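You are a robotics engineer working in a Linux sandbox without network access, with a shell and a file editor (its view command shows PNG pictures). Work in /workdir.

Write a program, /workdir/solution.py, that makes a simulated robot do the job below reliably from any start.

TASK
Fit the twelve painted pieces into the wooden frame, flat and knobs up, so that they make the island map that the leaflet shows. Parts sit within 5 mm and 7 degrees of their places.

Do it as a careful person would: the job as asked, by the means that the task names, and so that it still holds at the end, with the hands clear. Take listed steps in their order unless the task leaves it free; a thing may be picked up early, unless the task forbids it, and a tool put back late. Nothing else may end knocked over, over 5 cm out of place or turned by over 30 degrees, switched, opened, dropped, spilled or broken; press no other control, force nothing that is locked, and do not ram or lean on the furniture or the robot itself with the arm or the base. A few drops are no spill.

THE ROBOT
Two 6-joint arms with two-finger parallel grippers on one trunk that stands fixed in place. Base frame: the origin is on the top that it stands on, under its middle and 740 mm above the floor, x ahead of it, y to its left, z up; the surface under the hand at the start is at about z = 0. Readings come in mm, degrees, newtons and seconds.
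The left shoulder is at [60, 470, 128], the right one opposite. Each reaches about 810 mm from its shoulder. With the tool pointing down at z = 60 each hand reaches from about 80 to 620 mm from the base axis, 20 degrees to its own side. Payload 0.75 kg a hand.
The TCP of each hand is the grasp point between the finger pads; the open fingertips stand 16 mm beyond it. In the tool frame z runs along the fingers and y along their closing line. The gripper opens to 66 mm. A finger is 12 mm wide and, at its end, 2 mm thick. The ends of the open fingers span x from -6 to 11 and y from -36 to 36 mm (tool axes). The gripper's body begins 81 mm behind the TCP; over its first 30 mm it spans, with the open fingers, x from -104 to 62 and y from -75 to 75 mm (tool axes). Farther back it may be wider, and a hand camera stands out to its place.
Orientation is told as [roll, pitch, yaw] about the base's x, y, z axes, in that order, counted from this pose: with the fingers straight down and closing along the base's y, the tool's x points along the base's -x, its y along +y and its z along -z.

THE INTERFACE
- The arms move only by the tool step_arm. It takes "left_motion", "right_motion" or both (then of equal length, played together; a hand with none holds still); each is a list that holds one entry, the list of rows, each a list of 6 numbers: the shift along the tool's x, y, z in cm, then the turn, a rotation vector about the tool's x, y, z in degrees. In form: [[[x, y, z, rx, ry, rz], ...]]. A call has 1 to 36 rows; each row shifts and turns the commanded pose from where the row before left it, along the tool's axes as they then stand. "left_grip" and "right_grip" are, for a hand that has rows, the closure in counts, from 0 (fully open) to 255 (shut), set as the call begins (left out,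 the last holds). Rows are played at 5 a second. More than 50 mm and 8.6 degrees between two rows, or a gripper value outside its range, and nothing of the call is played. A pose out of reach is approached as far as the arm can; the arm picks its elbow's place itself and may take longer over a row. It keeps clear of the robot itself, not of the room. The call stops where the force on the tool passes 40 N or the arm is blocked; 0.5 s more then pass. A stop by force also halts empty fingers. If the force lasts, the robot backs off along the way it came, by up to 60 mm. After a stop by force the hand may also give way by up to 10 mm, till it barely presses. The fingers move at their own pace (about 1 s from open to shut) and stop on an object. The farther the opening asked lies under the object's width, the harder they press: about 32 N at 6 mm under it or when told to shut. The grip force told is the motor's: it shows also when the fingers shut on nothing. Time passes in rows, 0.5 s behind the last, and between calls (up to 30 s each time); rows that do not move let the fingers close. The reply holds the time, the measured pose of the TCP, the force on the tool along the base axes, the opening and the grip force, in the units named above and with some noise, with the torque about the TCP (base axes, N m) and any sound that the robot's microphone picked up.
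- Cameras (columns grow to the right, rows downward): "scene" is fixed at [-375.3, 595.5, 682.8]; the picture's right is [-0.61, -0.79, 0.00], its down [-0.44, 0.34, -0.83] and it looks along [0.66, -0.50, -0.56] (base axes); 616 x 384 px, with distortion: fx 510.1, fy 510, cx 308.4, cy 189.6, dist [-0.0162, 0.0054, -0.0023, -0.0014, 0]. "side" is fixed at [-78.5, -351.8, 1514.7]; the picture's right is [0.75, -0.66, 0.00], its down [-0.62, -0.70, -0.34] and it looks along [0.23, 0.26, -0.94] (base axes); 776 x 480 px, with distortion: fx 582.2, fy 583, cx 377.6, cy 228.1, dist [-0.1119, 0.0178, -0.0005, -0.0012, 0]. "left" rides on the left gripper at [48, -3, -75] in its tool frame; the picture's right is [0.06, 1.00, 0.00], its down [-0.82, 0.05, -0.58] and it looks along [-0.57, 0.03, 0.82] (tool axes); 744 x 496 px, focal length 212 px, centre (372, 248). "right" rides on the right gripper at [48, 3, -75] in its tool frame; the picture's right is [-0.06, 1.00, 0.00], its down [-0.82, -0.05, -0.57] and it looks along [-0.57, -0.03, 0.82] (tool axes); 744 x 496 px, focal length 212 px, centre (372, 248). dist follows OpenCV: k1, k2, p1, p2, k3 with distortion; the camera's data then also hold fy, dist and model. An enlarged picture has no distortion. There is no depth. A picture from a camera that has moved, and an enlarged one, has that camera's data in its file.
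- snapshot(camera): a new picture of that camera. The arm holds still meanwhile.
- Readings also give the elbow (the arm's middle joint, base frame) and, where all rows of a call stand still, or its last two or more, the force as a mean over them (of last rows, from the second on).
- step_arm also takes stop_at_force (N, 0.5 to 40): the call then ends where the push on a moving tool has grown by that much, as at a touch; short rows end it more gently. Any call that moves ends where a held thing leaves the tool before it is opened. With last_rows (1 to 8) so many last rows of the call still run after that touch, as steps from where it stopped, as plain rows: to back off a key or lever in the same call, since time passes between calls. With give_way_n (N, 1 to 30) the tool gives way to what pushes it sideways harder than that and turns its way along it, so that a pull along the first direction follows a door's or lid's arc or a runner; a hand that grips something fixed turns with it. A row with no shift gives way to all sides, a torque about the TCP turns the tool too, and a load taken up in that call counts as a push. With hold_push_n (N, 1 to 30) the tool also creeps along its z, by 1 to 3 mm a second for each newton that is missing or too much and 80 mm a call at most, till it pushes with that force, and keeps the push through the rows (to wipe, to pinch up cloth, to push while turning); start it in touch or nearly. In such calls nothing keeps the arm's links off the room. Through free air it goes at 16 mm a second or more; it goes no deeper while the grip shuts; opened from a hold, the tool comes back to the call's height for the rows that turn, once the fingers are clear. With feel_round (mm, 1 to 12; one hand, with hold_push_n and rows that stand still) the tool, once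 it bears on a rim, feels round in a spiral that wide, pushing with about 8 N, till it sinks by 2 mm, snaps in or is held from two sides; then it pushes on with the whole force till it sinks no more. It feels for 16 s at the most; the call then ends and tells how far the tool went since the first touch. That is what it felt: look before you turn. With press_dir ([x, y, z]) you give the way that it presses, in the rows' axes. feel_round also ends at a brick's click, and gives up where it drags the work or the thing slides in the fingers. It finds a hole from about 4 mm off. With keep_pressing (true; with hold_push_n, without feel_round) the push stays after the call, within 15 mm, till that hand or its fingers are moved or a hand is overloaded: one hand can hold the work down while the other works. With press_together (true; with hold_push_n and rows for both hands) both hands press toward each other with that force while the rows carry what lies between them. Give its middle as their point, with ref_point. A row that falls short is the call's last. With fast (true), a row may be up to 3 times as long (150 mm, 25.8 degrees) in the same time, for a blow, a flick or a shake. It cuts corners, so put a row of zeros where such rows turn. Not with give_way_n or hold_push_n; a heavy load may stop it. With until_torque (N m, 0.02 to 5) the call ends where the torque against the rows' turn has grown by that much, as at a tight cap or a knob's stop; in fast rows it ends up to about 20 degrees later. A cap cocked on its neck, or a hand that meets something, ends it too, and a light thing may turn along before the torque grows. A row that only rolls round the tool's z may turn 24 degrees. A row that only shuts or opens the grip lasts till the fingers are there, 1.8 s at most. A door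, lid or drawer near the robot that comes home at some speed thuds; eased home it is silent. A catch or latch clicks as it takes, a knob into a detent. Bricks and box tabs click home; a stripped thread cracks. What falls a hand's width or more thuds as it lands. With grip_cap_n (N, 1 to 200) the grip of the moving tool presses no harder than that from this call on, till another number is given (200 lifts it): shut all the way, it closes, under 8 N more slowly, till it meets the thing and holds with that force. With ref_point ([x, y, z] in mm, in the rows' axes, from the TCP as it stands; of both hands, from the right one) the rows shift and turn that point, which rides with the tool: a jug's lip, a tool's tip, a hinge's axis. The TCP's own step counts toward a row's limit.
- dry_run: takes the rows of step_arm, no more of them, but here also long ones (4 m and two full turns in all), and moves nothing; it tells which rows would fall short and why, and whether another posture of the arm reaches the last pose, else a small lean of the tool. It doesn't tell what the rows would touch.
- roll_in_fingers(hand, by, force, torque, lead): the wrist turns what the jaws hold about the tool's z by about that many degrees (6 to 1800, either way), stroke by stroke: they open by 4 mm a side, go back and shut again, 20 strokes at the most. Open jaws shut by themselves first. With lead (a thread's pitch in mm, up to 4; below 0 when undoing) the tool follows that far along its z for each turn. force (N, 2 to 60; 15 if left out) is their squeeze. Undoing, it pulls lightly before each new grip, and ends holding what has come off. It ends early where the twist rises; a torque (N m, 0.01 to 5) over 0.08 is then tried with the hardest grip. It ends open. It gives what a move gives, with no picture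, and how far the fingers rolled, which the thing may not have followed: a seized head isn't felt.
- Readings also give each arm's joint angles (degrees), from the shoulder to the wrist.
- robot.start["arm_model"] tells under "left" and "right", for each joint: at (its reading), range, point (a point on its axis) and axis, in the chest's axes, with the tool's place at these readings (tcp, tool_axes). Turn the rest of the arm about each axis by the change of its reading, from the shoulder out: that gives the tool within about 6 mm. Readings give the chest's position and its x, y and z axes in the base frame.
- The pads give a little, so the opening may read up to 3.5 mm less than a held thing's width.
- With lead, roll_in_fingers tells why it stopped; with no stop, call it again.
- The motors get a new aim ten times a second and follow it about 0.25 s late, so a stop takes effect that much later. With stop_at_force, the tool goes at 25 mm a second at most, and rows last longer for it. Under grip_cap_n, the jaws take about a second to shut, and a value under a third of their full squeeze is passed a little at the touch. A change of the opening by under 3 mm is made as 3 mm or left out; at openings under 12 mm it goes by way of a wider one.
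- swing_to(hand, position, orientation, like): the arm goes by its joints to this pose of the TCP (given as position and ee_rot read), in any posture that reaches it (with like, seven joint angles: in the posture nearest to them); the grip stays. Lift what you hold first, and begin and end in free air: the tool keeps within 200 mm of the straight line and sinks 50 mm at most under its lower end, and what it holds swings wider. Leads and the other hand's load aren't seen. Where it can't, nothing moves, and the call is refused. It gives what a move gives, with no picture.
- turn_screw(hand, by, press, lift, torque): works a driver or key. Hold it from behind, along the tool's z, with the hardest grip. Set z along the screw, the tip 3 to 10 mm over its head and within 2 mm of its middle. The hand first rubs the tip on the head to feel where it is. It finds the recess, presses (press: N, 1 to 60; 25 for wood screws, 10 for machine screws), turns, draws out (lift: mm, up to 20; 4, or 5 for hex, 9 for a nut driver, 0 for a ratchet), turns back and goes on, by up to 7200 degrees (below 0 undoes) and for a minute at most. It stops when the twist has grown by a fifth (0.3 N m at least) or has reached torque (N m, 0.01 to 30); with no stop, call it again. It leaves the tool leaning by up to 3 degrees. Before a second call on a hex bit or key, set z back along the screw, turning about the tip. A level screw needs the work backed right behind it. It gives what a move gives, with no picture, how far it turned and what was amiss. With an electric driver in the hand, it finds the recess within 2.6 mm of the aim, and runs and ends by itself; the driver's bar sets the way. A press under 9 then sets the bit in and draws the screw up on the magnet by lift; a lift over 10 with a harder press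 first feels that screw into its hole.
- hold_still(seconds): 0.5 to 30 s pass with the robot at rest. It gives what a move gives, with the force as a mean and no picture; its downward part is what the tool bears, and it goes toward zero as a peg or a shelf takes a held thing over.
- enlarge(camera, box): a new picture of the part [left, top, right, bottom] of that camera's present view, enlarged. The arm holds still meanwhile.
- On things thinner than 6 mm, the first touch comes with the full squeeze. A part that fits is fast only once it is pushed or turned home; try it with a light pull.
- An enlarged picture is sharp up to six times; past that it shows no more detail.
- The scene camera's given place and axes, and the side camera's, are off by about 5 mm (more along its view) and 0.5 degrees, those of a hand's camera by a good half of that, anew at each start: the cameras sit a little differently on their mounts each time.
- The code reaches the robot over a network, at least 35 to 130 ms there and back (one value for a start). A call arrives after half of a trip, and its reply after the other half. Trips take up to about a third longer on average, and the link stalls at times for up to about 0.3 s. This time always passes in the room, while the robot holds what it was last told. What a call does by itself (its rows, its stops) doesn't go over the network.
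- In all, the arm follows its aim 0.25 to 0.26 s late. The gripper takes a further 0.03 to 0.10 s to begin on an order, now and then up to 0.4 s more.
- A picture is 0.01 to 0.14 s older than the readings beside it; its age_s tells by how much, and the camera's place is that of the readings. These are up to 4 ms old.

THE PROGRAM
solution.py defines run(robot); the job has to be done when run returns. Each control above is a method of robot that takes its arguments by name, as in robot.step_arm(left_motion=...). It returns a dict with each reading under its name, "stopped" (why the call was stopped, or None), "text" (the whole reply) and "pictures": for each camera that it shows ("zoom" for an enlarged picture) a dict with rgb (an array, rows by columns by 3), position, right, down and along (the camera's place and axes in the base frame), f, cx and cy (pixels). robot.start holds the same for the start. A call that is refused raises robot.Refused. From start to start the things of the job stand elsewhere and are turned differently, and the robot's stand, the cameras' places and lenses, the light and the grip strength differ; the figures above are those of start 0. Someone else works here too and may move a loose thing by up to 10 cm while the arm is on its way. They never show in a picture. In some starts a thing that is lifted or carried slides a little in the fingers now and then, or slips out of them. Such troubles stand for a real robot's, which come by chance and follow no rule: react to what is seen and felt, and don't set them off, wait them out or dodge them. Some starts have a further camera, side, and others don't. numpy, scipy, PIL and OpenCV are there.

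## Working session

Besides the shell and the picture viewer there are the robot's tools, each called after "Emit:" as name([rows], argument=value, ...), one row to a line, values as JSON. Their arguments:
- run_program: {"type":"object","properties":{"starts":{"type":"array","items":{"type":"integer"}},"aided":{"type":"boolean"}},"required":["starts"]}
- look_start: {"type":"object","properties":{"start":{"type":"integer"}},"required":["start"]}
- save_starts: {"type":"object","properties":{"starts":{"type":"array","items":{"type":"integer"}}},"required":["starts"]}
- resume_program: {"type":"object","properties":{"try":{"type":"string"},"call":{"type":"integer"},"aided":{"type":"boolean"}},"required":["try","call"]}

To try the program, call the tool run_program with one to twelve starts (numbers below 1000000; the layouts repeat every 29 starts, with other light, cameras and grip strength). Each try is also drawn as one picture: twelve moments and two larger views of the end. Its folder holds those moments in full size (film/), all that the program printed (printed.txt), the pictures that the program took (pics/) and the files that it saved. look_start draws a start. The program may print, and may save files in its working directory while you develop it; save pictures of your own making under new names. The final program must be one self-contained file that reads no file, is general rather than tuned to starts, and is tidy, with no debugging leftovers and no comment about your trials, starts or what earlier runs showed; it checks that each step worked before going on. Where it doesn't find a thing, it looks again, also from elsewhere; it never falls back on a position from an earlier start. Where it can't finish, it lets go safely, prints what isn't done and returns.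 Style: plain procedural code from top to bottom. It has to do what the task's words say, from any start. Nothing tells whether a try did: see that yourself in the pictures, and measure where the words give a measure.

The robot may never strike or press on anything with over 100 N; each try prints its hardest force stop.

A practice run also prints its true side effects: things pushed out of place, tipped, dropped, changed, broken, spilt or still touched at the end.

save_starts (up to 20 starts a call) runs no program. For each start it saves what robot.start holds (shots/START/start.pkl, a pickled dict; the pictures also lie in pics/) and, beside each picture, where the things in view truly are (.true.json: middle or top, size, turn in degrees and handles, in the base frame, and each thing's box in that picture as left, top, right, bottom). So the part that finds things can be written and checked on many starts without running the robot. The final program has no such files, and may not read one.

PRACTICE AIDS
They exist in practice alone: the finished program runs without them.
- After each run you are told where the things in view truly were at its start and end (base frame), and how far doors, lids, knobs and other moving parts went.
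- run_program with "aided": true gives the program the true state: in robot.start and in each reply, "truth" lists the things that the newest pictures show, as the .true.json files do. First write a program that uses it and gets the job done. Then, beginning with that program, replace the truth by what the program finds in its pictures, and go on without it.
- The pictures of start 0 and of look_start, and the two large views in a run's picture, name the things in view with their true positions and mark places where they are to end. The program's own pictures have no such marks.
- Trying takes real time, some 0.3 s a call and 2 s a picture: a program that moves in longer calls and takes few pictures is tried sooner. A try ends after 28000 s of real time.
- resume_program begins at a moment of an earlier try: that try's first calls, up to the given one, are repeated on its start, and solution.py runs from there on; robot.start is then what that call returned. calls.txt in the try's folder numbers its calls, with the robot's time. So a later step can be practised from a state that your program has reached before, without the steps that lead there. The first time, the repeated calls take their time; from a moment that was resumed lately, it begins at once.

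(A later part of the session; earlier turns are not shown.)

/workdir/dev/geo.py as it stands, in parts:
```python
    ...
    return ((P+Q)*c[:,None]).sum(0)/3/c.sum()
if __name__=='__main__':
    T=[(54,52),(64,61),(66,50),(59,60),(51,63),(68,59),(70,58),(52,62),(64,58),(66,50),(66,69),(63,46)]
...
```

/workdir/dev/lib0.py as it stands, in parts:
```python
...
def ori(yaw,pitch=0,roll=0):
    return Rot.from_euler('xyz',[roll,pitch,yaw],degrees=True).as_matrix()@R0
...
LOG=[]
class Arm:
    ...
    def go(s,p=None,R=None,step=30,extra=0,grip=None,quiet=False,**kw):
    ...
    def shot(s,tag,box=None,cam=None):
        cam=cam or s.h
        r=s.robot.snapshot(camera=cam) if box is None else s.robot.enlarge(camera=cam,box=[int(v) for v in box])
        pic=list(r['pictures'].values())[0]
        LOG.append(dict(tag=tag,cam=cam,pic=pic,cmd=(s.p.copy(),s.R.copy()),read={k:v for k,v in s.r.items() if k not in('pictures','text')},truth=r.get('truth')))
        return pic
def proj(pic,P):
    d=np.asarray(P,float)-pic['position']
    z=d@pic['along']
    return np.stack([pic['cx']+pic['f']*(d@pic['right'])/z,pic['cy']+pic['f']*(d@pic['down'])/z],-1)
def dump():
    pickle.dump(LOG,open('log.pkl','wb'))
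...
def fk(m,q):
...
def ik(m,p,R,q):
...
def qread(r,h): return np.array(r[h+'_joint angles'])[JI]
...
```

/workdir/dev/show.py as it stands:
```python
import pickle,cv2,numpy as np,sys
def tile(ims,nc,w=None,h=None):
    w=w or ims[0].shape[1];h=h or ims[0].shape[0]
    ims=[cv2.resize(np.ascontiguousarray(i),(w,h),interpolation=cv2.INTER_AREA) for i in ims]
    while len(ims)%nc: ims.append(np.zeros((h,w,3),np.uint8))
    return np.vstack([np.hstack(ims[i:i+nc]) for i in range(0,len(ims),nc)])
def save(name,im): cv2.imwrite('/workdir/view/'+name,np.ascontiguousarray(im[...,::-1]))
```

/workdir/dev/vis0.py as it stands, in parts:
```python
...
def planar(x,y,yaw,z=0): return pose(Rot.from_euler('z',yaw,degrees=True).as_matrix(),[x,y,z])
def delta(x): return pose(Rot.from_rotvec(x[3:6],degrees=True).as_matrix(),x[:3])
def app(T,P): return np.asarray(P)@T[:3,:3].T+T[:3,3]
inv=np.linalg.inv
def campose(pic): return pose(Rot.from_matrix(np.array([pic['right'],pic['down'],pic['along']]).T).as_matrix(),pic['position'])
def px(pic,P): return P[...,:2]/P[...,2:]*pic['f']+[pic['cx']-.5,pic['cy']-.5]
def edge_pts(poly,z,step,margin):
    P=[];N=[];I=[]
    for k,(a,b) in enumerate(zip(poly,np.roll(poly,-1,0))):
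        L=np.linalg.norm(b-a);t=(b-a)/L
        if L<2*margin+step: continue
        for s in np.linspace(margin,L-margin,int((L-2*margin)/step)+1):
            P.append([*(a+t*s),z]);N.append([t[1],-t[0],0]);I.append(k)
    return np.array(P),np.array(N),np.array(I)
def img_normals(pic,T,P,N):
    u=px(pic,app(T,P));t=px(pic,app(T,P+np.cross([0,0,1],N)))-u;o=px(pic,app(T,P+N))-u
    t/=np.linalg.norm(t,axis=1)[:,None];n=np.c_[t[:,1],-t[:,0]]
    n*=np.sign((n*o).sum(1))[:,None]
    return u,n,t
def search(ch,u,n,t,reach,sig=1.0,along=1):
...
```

View /workdir/view/z.jpg

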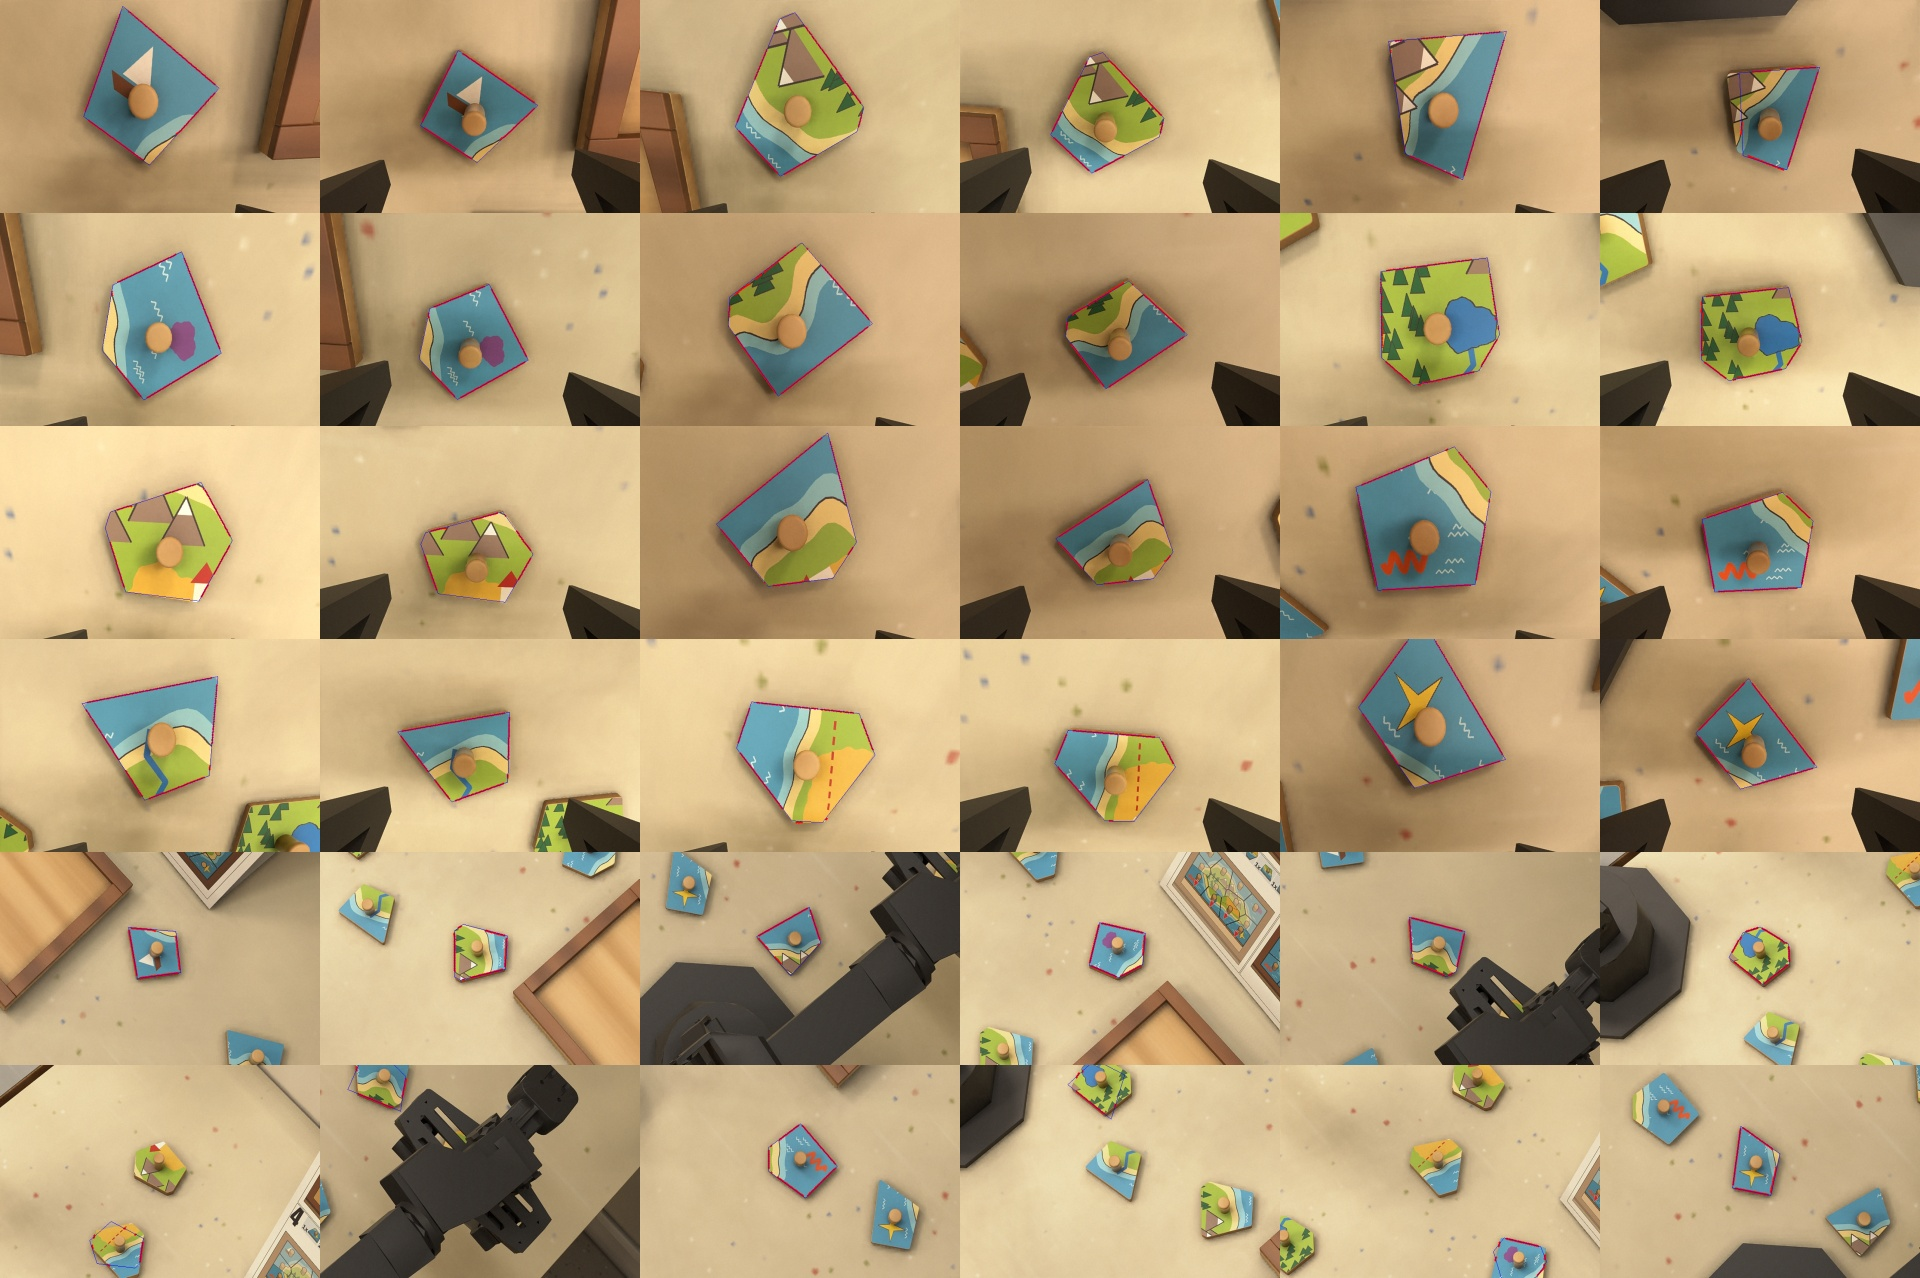

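```bash
cd /workdir; cat dev/lib0.py > solution.py; cat >> solution.py <<'E'
def run(robot):
    a=Arm(robot,'right'); b=Arm(robot,'left')
    T=robot.start['truth']
    P=[t for t in T if t['name']=='map piece']
    F=np.array([t for t in T if t['name']=='puzzle frame'][0]['centre'])*[1,1,0]
    a.go([200,-680,250],ori(-45));b.go([200,680,250],ori(45))
    for cam in('side','scene'):
        s=robot.start['pictures'][cam];H,W=s['rgb'].shape[:2]
        for i,t in enumerate(P):
            u=proj(s,t['centre']);w=np.array([W,H])/12
            if (u-w<0).any() or (u+w>[W,H]).any():continue
            a.shot(f'ps{i}',[*(u-w),*(u+w)],cam=cam)
        for dx,dy in((1,1),(1,-1),(-1,1),(-1,-1)):
            u=proj(s,F+[70*dx,95*dy,20]);w=np.array([W,H])/12
            a.shot('fs',[*(u-w),*(u+w)],cam=cam)
    rng=np.random.default_rng(0)
    for h,sg in((a,-1),(b,1)):
        m=robot.start['arm_model'][h.h]
        h.go([300,sg*300,150],ori(0))
        for k in range(22):
            p=F+[rng.uniform(-60,20),sg*rng.uniform(30,130),rng.uniform(70,140)]
            h.go(p,ori(-sg*rng.uniform(-20,110),rng.uniform(-8,8),rng.uniform(-8,8)),extra=1);h.shot('r')
        h.go(F+[-20,sg*80,90],ori(-sg*20),extra=1)
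        q=ik(m,h.p,h.R,qread(h.r,h.h))
        for j in range(6):
            for d in [.4,.8,1.2,1.6,2,1.6,1.2,.8,.4,0,-.4,-.8,-1.2,-1.6,-1.2,-.8,-.4,0]:
                qq=q.copy();qq[j]+=d*(1 if j<3 else 1.5)
                p,R,_=fk(m,qq);h.go(p,R,extra=1,quiet=True);h.shot(f'j{j}')
        h.go([300,sg*300,150],ori(0));h.go([250,sg*550,200])
    LOG.append(dict(tag='model',m=robot.start['arm_model'],T=T))
    dump()
E
```

```text
(no output)
```

Emit:
run_program(starts=[0], aided=true)

```text
start 0: the program ran to its end; ended at 368 s after 562 calls; force stops 0; side effects: none; picture: runs/007_start0/film.png
truly, at the start (base frame, mm): map piece middle [378.0, -249.0, 14.0], turned 56.0 degrees; map piece middle [213.0, 127.0, 14.0], turned -134.0 degrees; map piece middle [212.0, -441.0, 14.0], turned -15.0 degrees; map piece middle [389.0, 131.0, 14.0], turned 35.0 degrees; map piece middle [374.0, -400.0, 14.0], turned -146.0 degrees; map piece middle [200.0, 339.0, 14.0], turned 96.0 degrees; map piece middle [505.0, 339.0, 14.0], turned 92.0 degrees; map piece middle [391.0, -522.0, 14.0], turned -152.0 degrees; map piece middle [126.0, -212.0, 14.0], turned 90.0 degrees; map piece middle [153.0, 248.0, 14.0], turned -76.0 degrees; map piece middle [398.0, 288.0, 14.0], turned -24.0 degrees; map piece middle [170.0, -320.0, 14.0], turned -142.0 degrees; puzzle frame middle [307.0, -60.0, 12.0], turned -90.0 degrees; map puzzle leaflet middle [564.0, -55.0, 133.0], turned -94.0 degrees
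truly, at the end (base frame, mm): map piece middle [378.0, -249.0, 14.0], turned 56.0 degrees; map piece middle [213.0, 127.0, 14.0], turned -134.0 degrees; map piece middle [212.0, -441.0, 14.0], turned -15.0 degrees; map piece middle [389.0, 131.0, 14.0], turned 35.0 degrees; map piece middle [374.0, -400.0, 14.0], turned -146.0 degrees; map piece middle [200.0, 339.0, 14.0], turned 96.0 degrees; map piece middle [505.0, 339.0, 14.0], turned 92.0 degrees; map piece middle [391.0, -522.0, 14.0], turned -152.0 degrees; map piece middle [126.0, -212.0, 14.0], turned 90.0 degrees; map piece middle [153.0, 248.0, 14.0], turned -76.0 degrees; map piece middle [398.0, 288.0, 14.0], turned -24.0 degrees; map piece middle [170.0, -320.0, 14.0], turned -142.0 degrees; model tree middle [287.0, 738.0, 22.0], turned -90.0 degrees; model tree middle [347.0, 738.0, 22.0], turned -90.0 degrees; model tree middle [407.0, 738.0, 22.0], turned -90.0 degrees; castle tower middle [317.0, 800.0, 21.0], turned -90.0 degrees
5] off [ 1.8  1.9 -0.3] [ 0.5 -0.5 -0.2] F [-2.5, 5.9, 0.7] gap 65.9 None [] t 205.0 0.5
left cmd [322.5 -17.3 130.5] off [ 0.2 -0.1  0.7] [ 0.4 -0.4 -0.1] F [-4.9, 11.3, -3.3] gap 65.9 None [] t 208.3 1.0
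left cmd [286.1  67.6 124.3] off [ 3.3 -0.6 -6.9] [0.9 0.6 0.4] F [5.2, -9.1, 0.5] gap 65.9 None [] t 210.2 0.5
left cmd [317.5  21.1  94.1] off [1.6 0.9 0.6] [ 0.2 -0.1  0.3] F [-6.0, 9.3, -1.6] gap 65.9 None [] t 213.6 0.8
left cmd [317.4  51.2 116.8] off [ 3.4 -1.1 -8.9] [ 1.   0.5 -0. ] F [4.6, -6.9, -0.5] gap 65.9 None [] t 215.1 0.5
left cmd [315.9  -5.3  79.9] off [1.3 0.8 0.6] [ 0.3 -0.2 -0.4] F [-5.6, 10.9, -1.3] gap 65.9 None [] t 217.5 0.6
left cmd [278.6  61.  109.3] off [ 1.9 -0.8 -8.5] [ 1.1  0.7 -0. ] F [4.5, -8.3, 0.1] gap 65.9 None [] t 219.0 0.3
left cmd [288.9 -21.1 138.7] off [ 1.1 -0.2 -0.6] [ 0.4 -0.1  0. ] F [-3.5, 10.4, -3.0] gap 65.9 None [] t 220.5 0.3
left cmd [325.3  29.   92.4] off [ 2.3  0.3 -9.7] [1.2 0.1 0. ] F [5.1, -10.1, 0.0] gap 65.9 None [] t 223.0 0.7
left cmd [293.2  30.2 137.4] off [ 1.9  0.8 -9.4] [ 1.2  0.3 -0. ] F [-2.2, 1.9, -3.9] gap 65.9 None [] t 224.6 0.4
left cmd [261.2   8.8  74.4] off [ 4.   1.4 -9.6] [1.3 0.1 0.6] F [3.8, -8.9, -0.7] gap 65.9 None [] t 228.0 0.9
left cmd [316.9  17.2 133.9] off [ 2.1 -0.1 -0.7] [ 0.  -0.3  0.3] F [-7.9, 11.9, -4.6] gap 65.9 None [] t 229.5 0.4
left cmd [252.9 -23.  130.8] off [  1.5  -1.1 -11.7] [ 1.6  0.2 -0.2] F [5.4, -12.3, 1.4] gap 65.9 None [] t 231.0 0.4
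left cmd [300.9   1.8 119.8] off [ 1.  -0.  -0.1] [ 0.2 -0.  -0.3] F [-4.4, 11.5, -2.5] gap 65.9 None [] t 232.7 0.4
left cmd [254.4  27.9  83.8] off [ 2.9  0.3 -9.6] [1.2 0.3 0.7] F [3.1, -10.1, -0.7] gap 65.9 None [] t 235.0 0.6
left cmd [261.6  66.3 126.1] off [  1.4   0.5 -11.1] [ 1.4  0.4 -0.3] F [2.6, -2.9, -3.0] gap 65.9 None [] t 237.3 0.7
left cmd [299.4  61.4  74.6] off [ 2.1 -0.8  4.9] [ 0.1 -0.7  0.1] F [-0.6, 1.3, 1.9] gap 65.9 None [] t 239.6 0.6
left cmd [326.5  48.1 104. ] off [1.5 0.5 1.2] [ 0.3 -0.3 -0.1] F [-5.8, 7.8, -0.3] gap 65.9 None [] t 242.0 0.7
left cmd [303.7  48.9 125.9] off [ 2.5 -1.1 -6.9] [0.7 0.5 0.1] F [4.3, -7.7, -1.4] gap 65.9 None [] t 243.3 0.3
left cmd [287.  20.  90.] off [-0.8  0.6  2.8] [ 0.4  0.2 -0.3] F [-2.9, 3.6, 1.3] gap 65.9 None [] t 244.8 0.3
left cmd [300. 300. 150.] off [ 3.5 -3.  -0.9] [-0.2 -0.1  0.2] F [4.5, -3.6, 0.1] gap 65.9 None [] t 365.7 0.7
left cmd [250. 550. 200.] off [-2.3 -1.2 -2.7] [-0.8 -0.1  0.2] F [-3.5, -1.3, -3.6] gap 65.9 None [] t 368.1 0.6
```

```bash
cd /workdir; cat > dev/col.py <<'E'
import sys;sys.path.insert(0,'dev')
from show import *
from vis0 import *
L=pickle.load(open('runs/006_start0/log.pkl','rb'))
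for l in L[:16]:
    r=l['pic']['rgb'].reshape(-1,3).astype(float);r=r[r.sum(1)>250]
    print(l['tag'],l['cam'],l['pic']['rgb'].reshape(-1,3).mean(0).round(),np.median(r,0),np.median(np.log(r[:,0]/r[:,1])).round(3),np.median(np.log((r[:,2]+1)/r[:,1])).round(3))
ims=[]
for s in range(29):
    d=pickle.load(open(f'shots/{s}/start.pkl','rb'))
    for h in('left','right'):
        r=d['pictures'][h]['rgb'][:200].reshape(-1,3).astype(float)+1
        print(s,h,np.median(r,0),np.median(np.log(r[:,0]/r[:,1])).round(2),np.median(np.log((r[:,2])/r[:,1])).round(2),end=' | ')
    print()
    ims.append(d['pictures']['right']['rgb'])
save('z.jpg',tile(ims[:24],6,330,220))
E
python3 dev/col.py
```

```text
leaf right [128. 103.  72.] [181. 148. 103.] 0.197 -0.325
leaf right [135. 109.  79.] [191. 155. 110.] 0.189 -0.311
leaf right [125. 102.  74.] [179. 146. 107.] 0.186 -0.303
leafz right [146. 126.  93.] [210. 176. 129.] 0.166 -0.286
leafz right [135. 115.  86.] [180. 141. 106.] 0.157 -0.197
leafz right [168. 133.  96.] [196. 163. 118.] 0.186 -0.314
p0 right [129. 106.  77.] [184. 151. 108.] 0.192 -0.318
pz0 right [160. 137. 103.] [177. 147. 109.] 0.19 -0.32
pz0 right [157. 130.  94.] [186. 153. 112.] 0.193 -0.325
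p1 left [119. 102.  72.] [178. 154. 115.] 0.137 -0.286
pz1 left [186. 164. 117.] [204. 178. 134.] 0.134 -0.284
pz1 left [186. 164. 119.] [217. 189. 142.] 0.133 -0.283
p2 right [120.  99.  73.] [159. 131.  94.] 0.194 -0.3
pz2 right [179. 152. 112.] [184. 151. 109.] 0.193 -0.324
pz2 right [149. 125.  91.] [181. 149. 108.] 0.195 -0.321
p3 left [128. 111.  82.] [190. 162. 126.] 0.135 -0.281
0 left [178. 160. 126.] 0.13 -0.28 | 0 right [190. 155. 111.] 0.19 -0.32 | 
1 left [212. 186. 145.] 0.12 -0.28 | 1 right [208. 177. 131.] 0.15 -0.3 | 
2 left [164. 140. 112.] 0.15 -0.31 | 2 right [154. 133.  98.] 0.14 -0.31 | 
3 left [187. 166. 139.] 0.12 -0.28 | 3 right [216. 185. 137.] 0.14 -0.3 | 
4 left [193. 168. 133.] 0.12 -0.26 | 4 right [182. 157. 113.] 0.14 -0.33 | 
5 left [162. 145. 120.] 0.12 -0.24 | 5 right [171. 150. 109.] 0.15 -0.27 | 
6 left [192. 164. 143.] 0.11 -0.25 | 6 right [208. 184. 148.] 0.11 -0.22 | 
7 left [176. 157. 125.] 0.12 -0.24 | 7 right [181. 155. 118.] 0.15 -0.27 | 
8 left [169. 155. 125.] 0.12 -0.27 | 8 right [152. 130.  93.] 0.15 -0.32 | 
9 left [182. 152. 122.] 0.16 -0.3 | 9 right [206. 177. 131.] 0.14 -0.29 | 
10 left [214. 189. 162.] 0.1 -0.22 | 10 right [187. 162. 126.] 0.13 -0.25 | 
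11 left [158. 144. 119.] 0.13 -0.27 | 11 right [202. 174. 121.] 0.13 -0.34 | 
12 left [180. 151. 125.] 0.14 -0.28 | 12 right [179. 152. 109.] 0.16 -0.29 | 
13 left [183. 162. 126.] 0.15 -0.31 | 13 right [166. 147. 103.] 0.11 -0.35 | 
14 left [163. 150. 129.] 0.11 -0.25 | 14 right [176. 159. 123.] 0.1 -0.26 | 
15 left [154. 133. 107.] 0.14 -0.31 | 15 right [178. 161. 120.] 0.09 -0.29 | 
16 left [181. 162. 126.] 0.15 -0.31 | 16 right [186. 157. 110.] 0.17 -0.36 | 
17 left [171. 133. 104.] 0.2 -0.28 | 17 right [194. 167. 124.] 0.14 -0.28 | 
18 left [205. 187. 156.] 0.12 -0.26 | 18 right [181. 161. 121.] 0.12 -0.28 | 
19 left [194. 175. 148.] 0.13 -0.26 | 19 right [175. 156. 117.] 0.11 -0.29 | 
20 left [184. 159. 119.] 0.11 -0.3 | 20 right [210. 176. 122.] 0.17 -0.34 | 
21 left [161. 144. 115.] 0.14 -0.28 | 21 right [151. 128.  95.] 0.16 -0.3 | 
22 left [212. 177. 139.] 0.21 -0.3 | 22 right [249. 214. 167.] 0.14 -0.25 | 
23 left [177. 162. 135.] 0.12 -0.27 | 23 right [161. 143. 108.] 0.11 -0.28 | 
24 left [191. 158. 118.] 0.16 -0.34 | 24 right [172. 149. 108.] 0.13 -0.32 | 
25 left [185. 173. 136.] 0.1 -0.27 | 25 right [185. 160. 118.] 0.13 -0.3 | 
26 left [190. 170. 136.] 0.13 -0.3 | 26 right [164. 130.  90.] 0.22 -0.35 | 
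27 left [199. 180. 158.] 0.11 -0.24 | 27 right [220. 192. 146.] 0.11 -0.26 | 
28 left [165. 158. 136.] 0.06 -0.22 | 28 right [175. 146. 108.] 0.18 -0.26 | 
```

View /workdir/view/z.jpg

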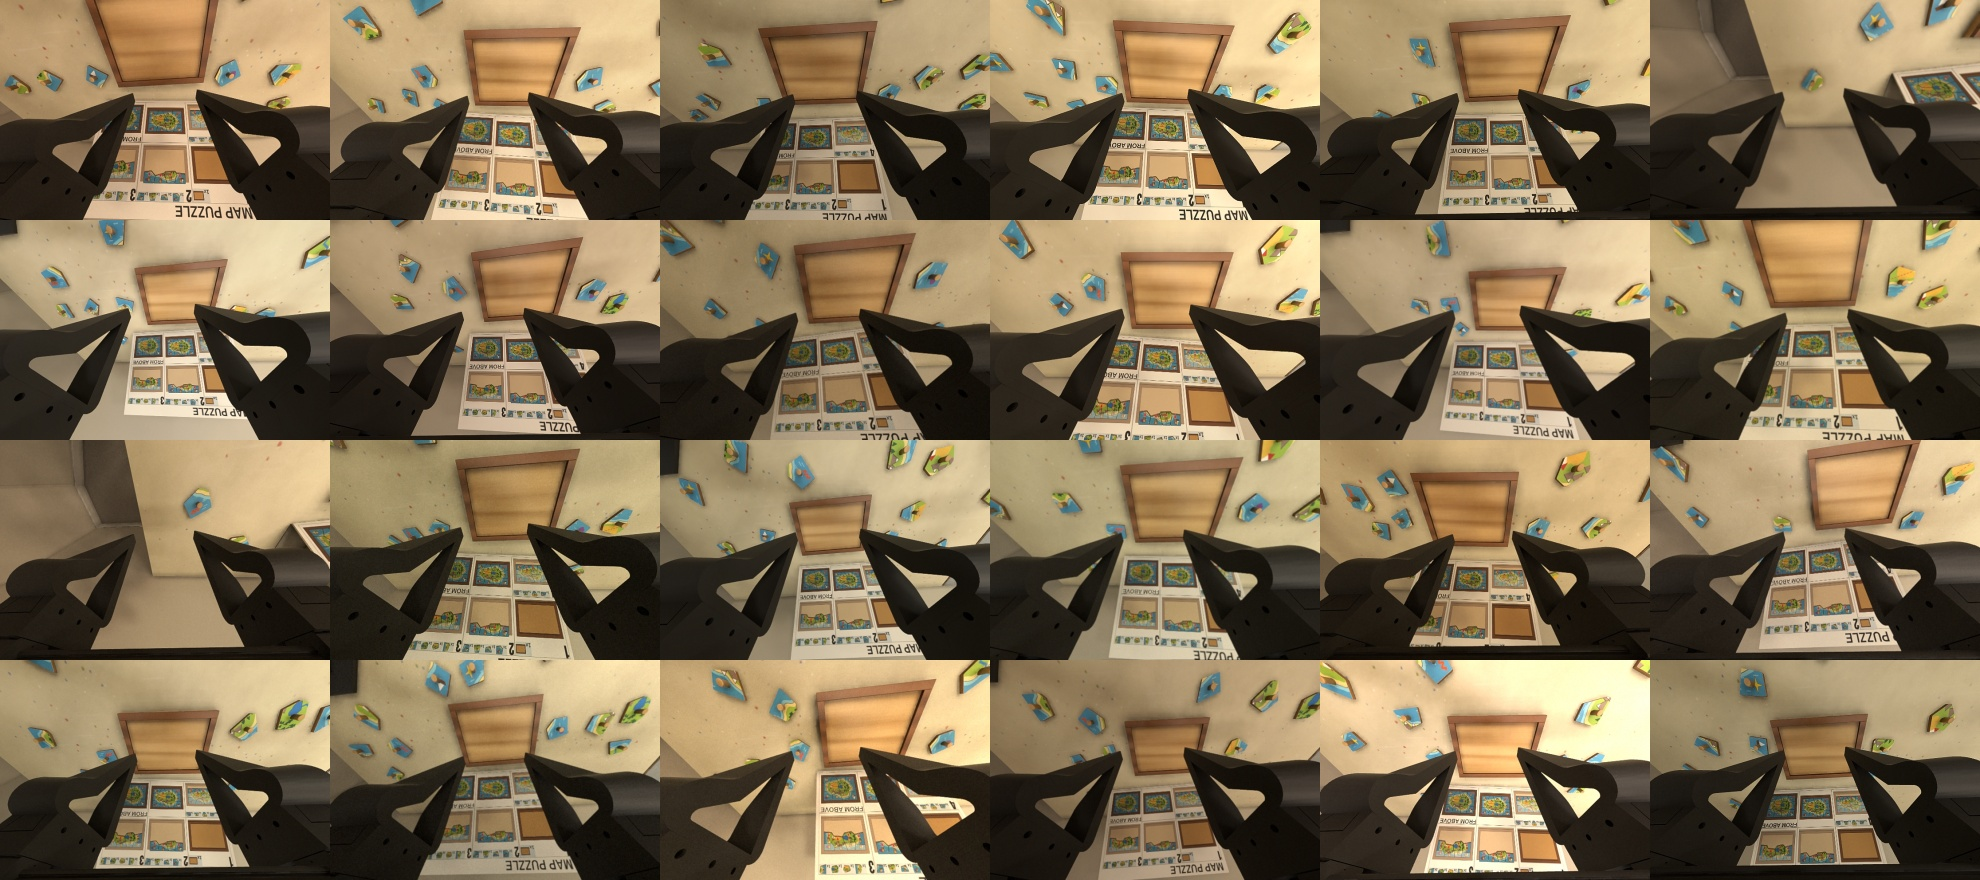

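```bash
cd /workdir; cat > dev/fr1.py <<'E'
import sys;sys.path.insert(0,'dev')
from show import *
from vis0 import *
L=pickle.load(open('runs/007_start0/log.pkl','rb'))
M=L.pop()
F=planar(307,-60,0)
OUT=np.array([[-1,-1],[1,-1],[1,1],[-1,1]])*[97.5,124.5]
INN=(np.array([[-1,-1],[1,-1],[1,1],[-1,1]])*[81.5,108.5])
def model(T):
    c=inv(T)[:3,3]
    P,N,I=edge_pts(OUT,24,2,4)
    vis=((c-P)*N).sum(1)>0
    P[vis,2]=0
    Q,K,J=edge_pts(INN,24,2,4);K=-K
    v2=((c-Q)*K).sum(1)>0
    Q[v2,2]=16
    return np.r_[P,Q],np.r_[N,K],np.r_[vis*1,2+v2*1],np.r_[I,J+4]
def fitframe(pic,T,reaches=(30,20,10,5,3,2)):
    rgb=pic['rgb'].astype(np.float32)
    g=np.log(rgb[...,1]+10)
    bl=cv2.GaussianBlur(rgb,(0,0),1)
    dark=cv2.dilate(cv2.morphologyEx(((bl[...,0]<75)&(bl[...,0]<1.5*bl[...,1]+3)).astype(np.uint8),cv2.MORPH_OPEN,np.ones((5,5))),np.ones((9,9)))>0
    red=np.log(bl[...,0]+5)-np.log(bl[...,1]+5)
    for reach in reaches:
        P,N,kind,I=model(T)
        k=app(T,P)[:,2]>20;P,N,kind,I=P[k],N[k],kind[k],I[k]
        u,n,t=img_normals(pic,T,P,N)
        if reach>6:
            ch=red.copy();ch[dark]=.15
            q,s=search(ch,u,n,t,reach,2.0);ok=(s>.17)&(kind<2)
        else:
            ch=-rgb[...,1].copy();ch[dark]=np.nan
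            q,s=search(ch,u,n,t,reach,1.0);ok=s>20
        w=np.array([1,.05,.05,.02])[kind] if reach<6 else np.ones(len(P))
        C=planar(0,0,0,24)
        def f(x):
            u=px(pic,app(T@C@delta(x)@inv(C),P[ok]))
            return np.r_[((u-q[ok])*n[ok]).sum(1)*w[ok],x*reach*.01]
        r=least_squares(f,np.zeros(6),loss='cauchy',f_scale=reach/6)
        T=T@C@delta(r.x)@inv(C)
    e=r.fun[:-6]/w[ok]
    return T,e,kind[ok],I[ok],q[ok],P[ok],N[ok]
if __name__=='__main__':
  ims=[];out=[];prev={}
  for l in L:
    if l['tag'][0] not in 'rj':continue
    pic=l['pic'];C=campose(pic)
    if l['tag']=='r' or l['cam'] not in prev: T,*rest=fitframe(pic,inv(C)@F)
    else: T,*rest=fitframe(pic,inv(C@prev[l['cam']])@F,(10,5,3,2))
    e,kind,I,q,P,N=rest
    Ct=F@inv(T)
    if l['tag']!='r': prev[l['cam']]=inv(C)@Ct
    out.append(dict(tag=l['tag'],h=l['cam'],C=C,Ct=Ct,cmd=l['cmd'],read=l['read'],n=[(I==k).sum() for k in range(4)],e=np.median(np.abs(e[kind==0])),q=q,P=P,N=N,kind=kind,pic={k:v for k,v in pic.items() if k!='rgb'}))
    if l['tag']=='r':
        print(l['cam'],(Ct[:3,3]-C[:3,3]).round(1),Rot.from_matrix(Ct[:3,:3]@C[:3,:3].T).as_rotvec(degrees=True).round(2),np.array(out[-1]['n']),[round(float(np.median(e[kind==k])),2) if (kind==k).any() else None for k in range(4)],out[-1]['e'].round(2))
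        im=pic['rgb'].copy()
        for p,k,ee in zip(q,kind,e): cv2.circle(im,tuple(p.round().astype(int)),2,[(255,0,0),(0,255,0),(0,0,255),(0,255,255)][k],-1)
        ims.append(im)
  save('z.jpg',tile(ims[::3][:12],4,480,320))
  pickle.dump((out,M),open('dev/obs2.pkl','wb'))
E
python3 dev/fr1.py
```

```text
right [-4.2  3.7 -1.6] [-0.54 -2.01  0.88] [68 60 66 33] [0.0, None, None, 1.09] 0.04
right [-1.7  1.6  0.9] [ 0.19 -2.3   1.12] [78 34 64 76] [0.0, 1.49, 1.28, 0.78] 0.05
right [21.8 38.4  8.6] [-7.11  4.88 -3.63] [63 78 22  8] [0.01, None, None, 0.61] 0.03
right [-3.8  3.1 -2. ] [-0.33 -2.09  1.01] [ 70  81  37 106] [0.0, None, -0.5, 1.06] 0.05
right [-2.   2.7  0.8] [-0.2  -2.42  0.62] [36 62 71 96] [0.01, None, -0.5, 0.74] 0.06
right [-2.5  3.   0. ] [-0.16 -2.38  0.94] [57 90 56 51] [0.0, None, -0.46, 1.03] 0.06
right [-11.7   2.8  -7.8] [-0.41 -4.89  0.81] [ 16  93   7 120] [-0.0, 0.38, -0.0, 0.57] 0.05
right [21.5  1.3 -0.2] [0.13 4.14 0.58] [46 48 59 80] [-0.0, None, -0.02, -0.68] 0.11
right [-2.9  2.4 -2.3] [-0.37 -2.31  0.85] [ 53  72  35 118] [0.0, None, -0.91, 0.91] 0.06
right [-2.6  2.7  0.3] [ 0.22 -2.31  0.93] [49 77 78 51] [0.0, None, None, 0.8] 0.06
right [-3.2  2.5 -1.2] [-0.16 -2.29  0.93] [72 77 46 59] [0.0, None, None, 0.93] 0.04
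right [-3.2  2.9 -2.1] [-0.54 -2.03  1.  ] [ 21  45  57 112] [-0.0, None, -0.56, 1.39] 0.04
right [-1.7  1.6 -1. ] [-0.68 -1.8   0.84] [  1 121   7 101] [-0.0, 0.66, -0.07, 0.9] 0.06
right [32.2  1.5 -0.8] [-0.53  6.5   0.66] [  8  95  17 102] [-0.01, None, 1.23, -1.11] 0.04
right [-1.5  1.2 -0. ] [-0.4  -2.31  0.68] [  0  47  61 102] [-0.0, None, 0.43, 0.77] 0.06
right [-1.6  1.3  0.2] [-0.46 -2.34  1.07] [ 0 62 73 49] [0.0, None, 0.96, 0.92] 0.04
right [-1.4  1.4 -0.1] [-0.01 -2.26  0.88] [ 5 59 67 91] [0.0, 0.59, 0.36, 0.67] 0.06
right [8.5 1.9 1.1] [-0.72  0.91  0.99] [  0 113  24  75] [-0.0, None, -0.78, 1.29] 0.05
right [-4.5  2.6 -3.8] [-0.24 -2.67  0.89] [66 30  5 88] [0.0, -0.09, -0.11, 0.35] 0.07
right [-3.7  3.6 -2.4] [-0.67 -2.3   0.52] [84 54 65 29] [0.0, None, None, 0.74] 0.07
right [-2.7  2.9 -0.7] [-0.09 -2.37  0.77] [49 95 49 83] [0.01, None, None, 0.76] 0.05
right [-4.3  3.  -1.8] [-0.46 -2.32  0.88] [48 80 34 24] [0.01, None, None, 1.18] 0.04
left [-0.7  6.   8.8] [1.51 0.9  1.09] [  9 103  72 117] [0.0, None, -0.24, 1.16] 0.04
left [5.  7.5 9.6] [1.44 2.11 0.74] [31 93 94 85] [0.01, None, -0.61, 0.83] 0.06
left [4.5 9.1 8.2] [1.47 1.75 1.49] [86 55 19 52] [-0.0, 0.01, 1.27, 0.75] 0.05
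left [3.8 7.8 8.2] [1.7  1.54 1.39] [68 64 94 35] [-0.0, None, -0.28, 0.97] 0.05
left [1.9 4.4 7.8] [1.61 1.71 1.01] [61 79 80  6] [0.0, None, None, 0.89] 0.05
left [2.9 6.2 9.6] [1.56 1.93 1.41] [ 7 54 94 95] [-0.0, 0.51, 1.05, 0.39] 0.03
left [6.4 9.7 8. ] [1.28 2.11 0.92] [73 41 94 84] [-0.0, 0.69, 1.4, 0.84] 0.05
left [5.6 8.4 8.5] [1.39 1.89 1.47] [80 22  1 70] [0.0, -0.14, 0.39, 0.81] 0.03
left [4.9 8.3 9.7] [1.48 2.03 0.7 ] [48 88 86 68] [0.01, None, None, 1.03] 0.06
left [2.9 8.2 8.6] [1.43 1.91 1.23] [ 35 108   2  52] [0.01, 0.15, 0.63, 0.91] 0.04
left [2.2 8.3 7.7] [1.51 1.57 1.25] [ 36 100  75  91] [0.01, None, None, 0.79] 0.05
left [2.5 5.  8.8] [1.4  1.94 0.95] [39 49 82  0] [-0.01, None, None, 1.06] 0.05
left [2.2 3.9 7.5] [1.67 1.65 0.93] [40 32 94 35] [0.01, None, None, 0.53] 0.04
left [4.5 9.5 8.3] [1.48 1.95 1.06] [74 59 94 34] [-0.0, 0.15, 1.71, 0.86] 0.03
left [5.2 8.2 9.9] [1.46 1.88 0.81] [74 85 94 42] [0.01, -0.34, -0.16, 0.81] 0.05
left [4.7 8.2 9.4] [1.65 1.7  0.76] [78 63 94 62] [0.01, None, None, 0.88] 0.06
left [2.8 6.6 9.5] [1.45 1.76 1.1 ] [ 12 104  76 113] [0.01, None, None, 0.75] 0.04
left [4.8 9.2 8.3] [1.56 1.62 1.55] [88 46 87 77] [-0.0, 1.95, 1.35, 0.82] 0.05
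left [3.1 8.2 9.6] [1.39 1.65 1.01] [ 18 121  94  36] [-0.01, 1.64, 1.3, 0.89] 0.04
left [5.2 8.9 8.5] [1.35 2.1  1.33] [86 60 18 52] [0.0, 0.39, 0.84, 0.81] 0.05
left [ 3.5  7.3 10. ] [1.25 2.15 0.72] [ 16  97  94 121] [-0.0, 1.5, 0.6, 0.84] 0.04
left [3.1 6.4 9.5] [1.34 2.02 0.8 ] [ 37  75  94 121] [0.0, 0.33, 0.31, 0.77] 0.03
```

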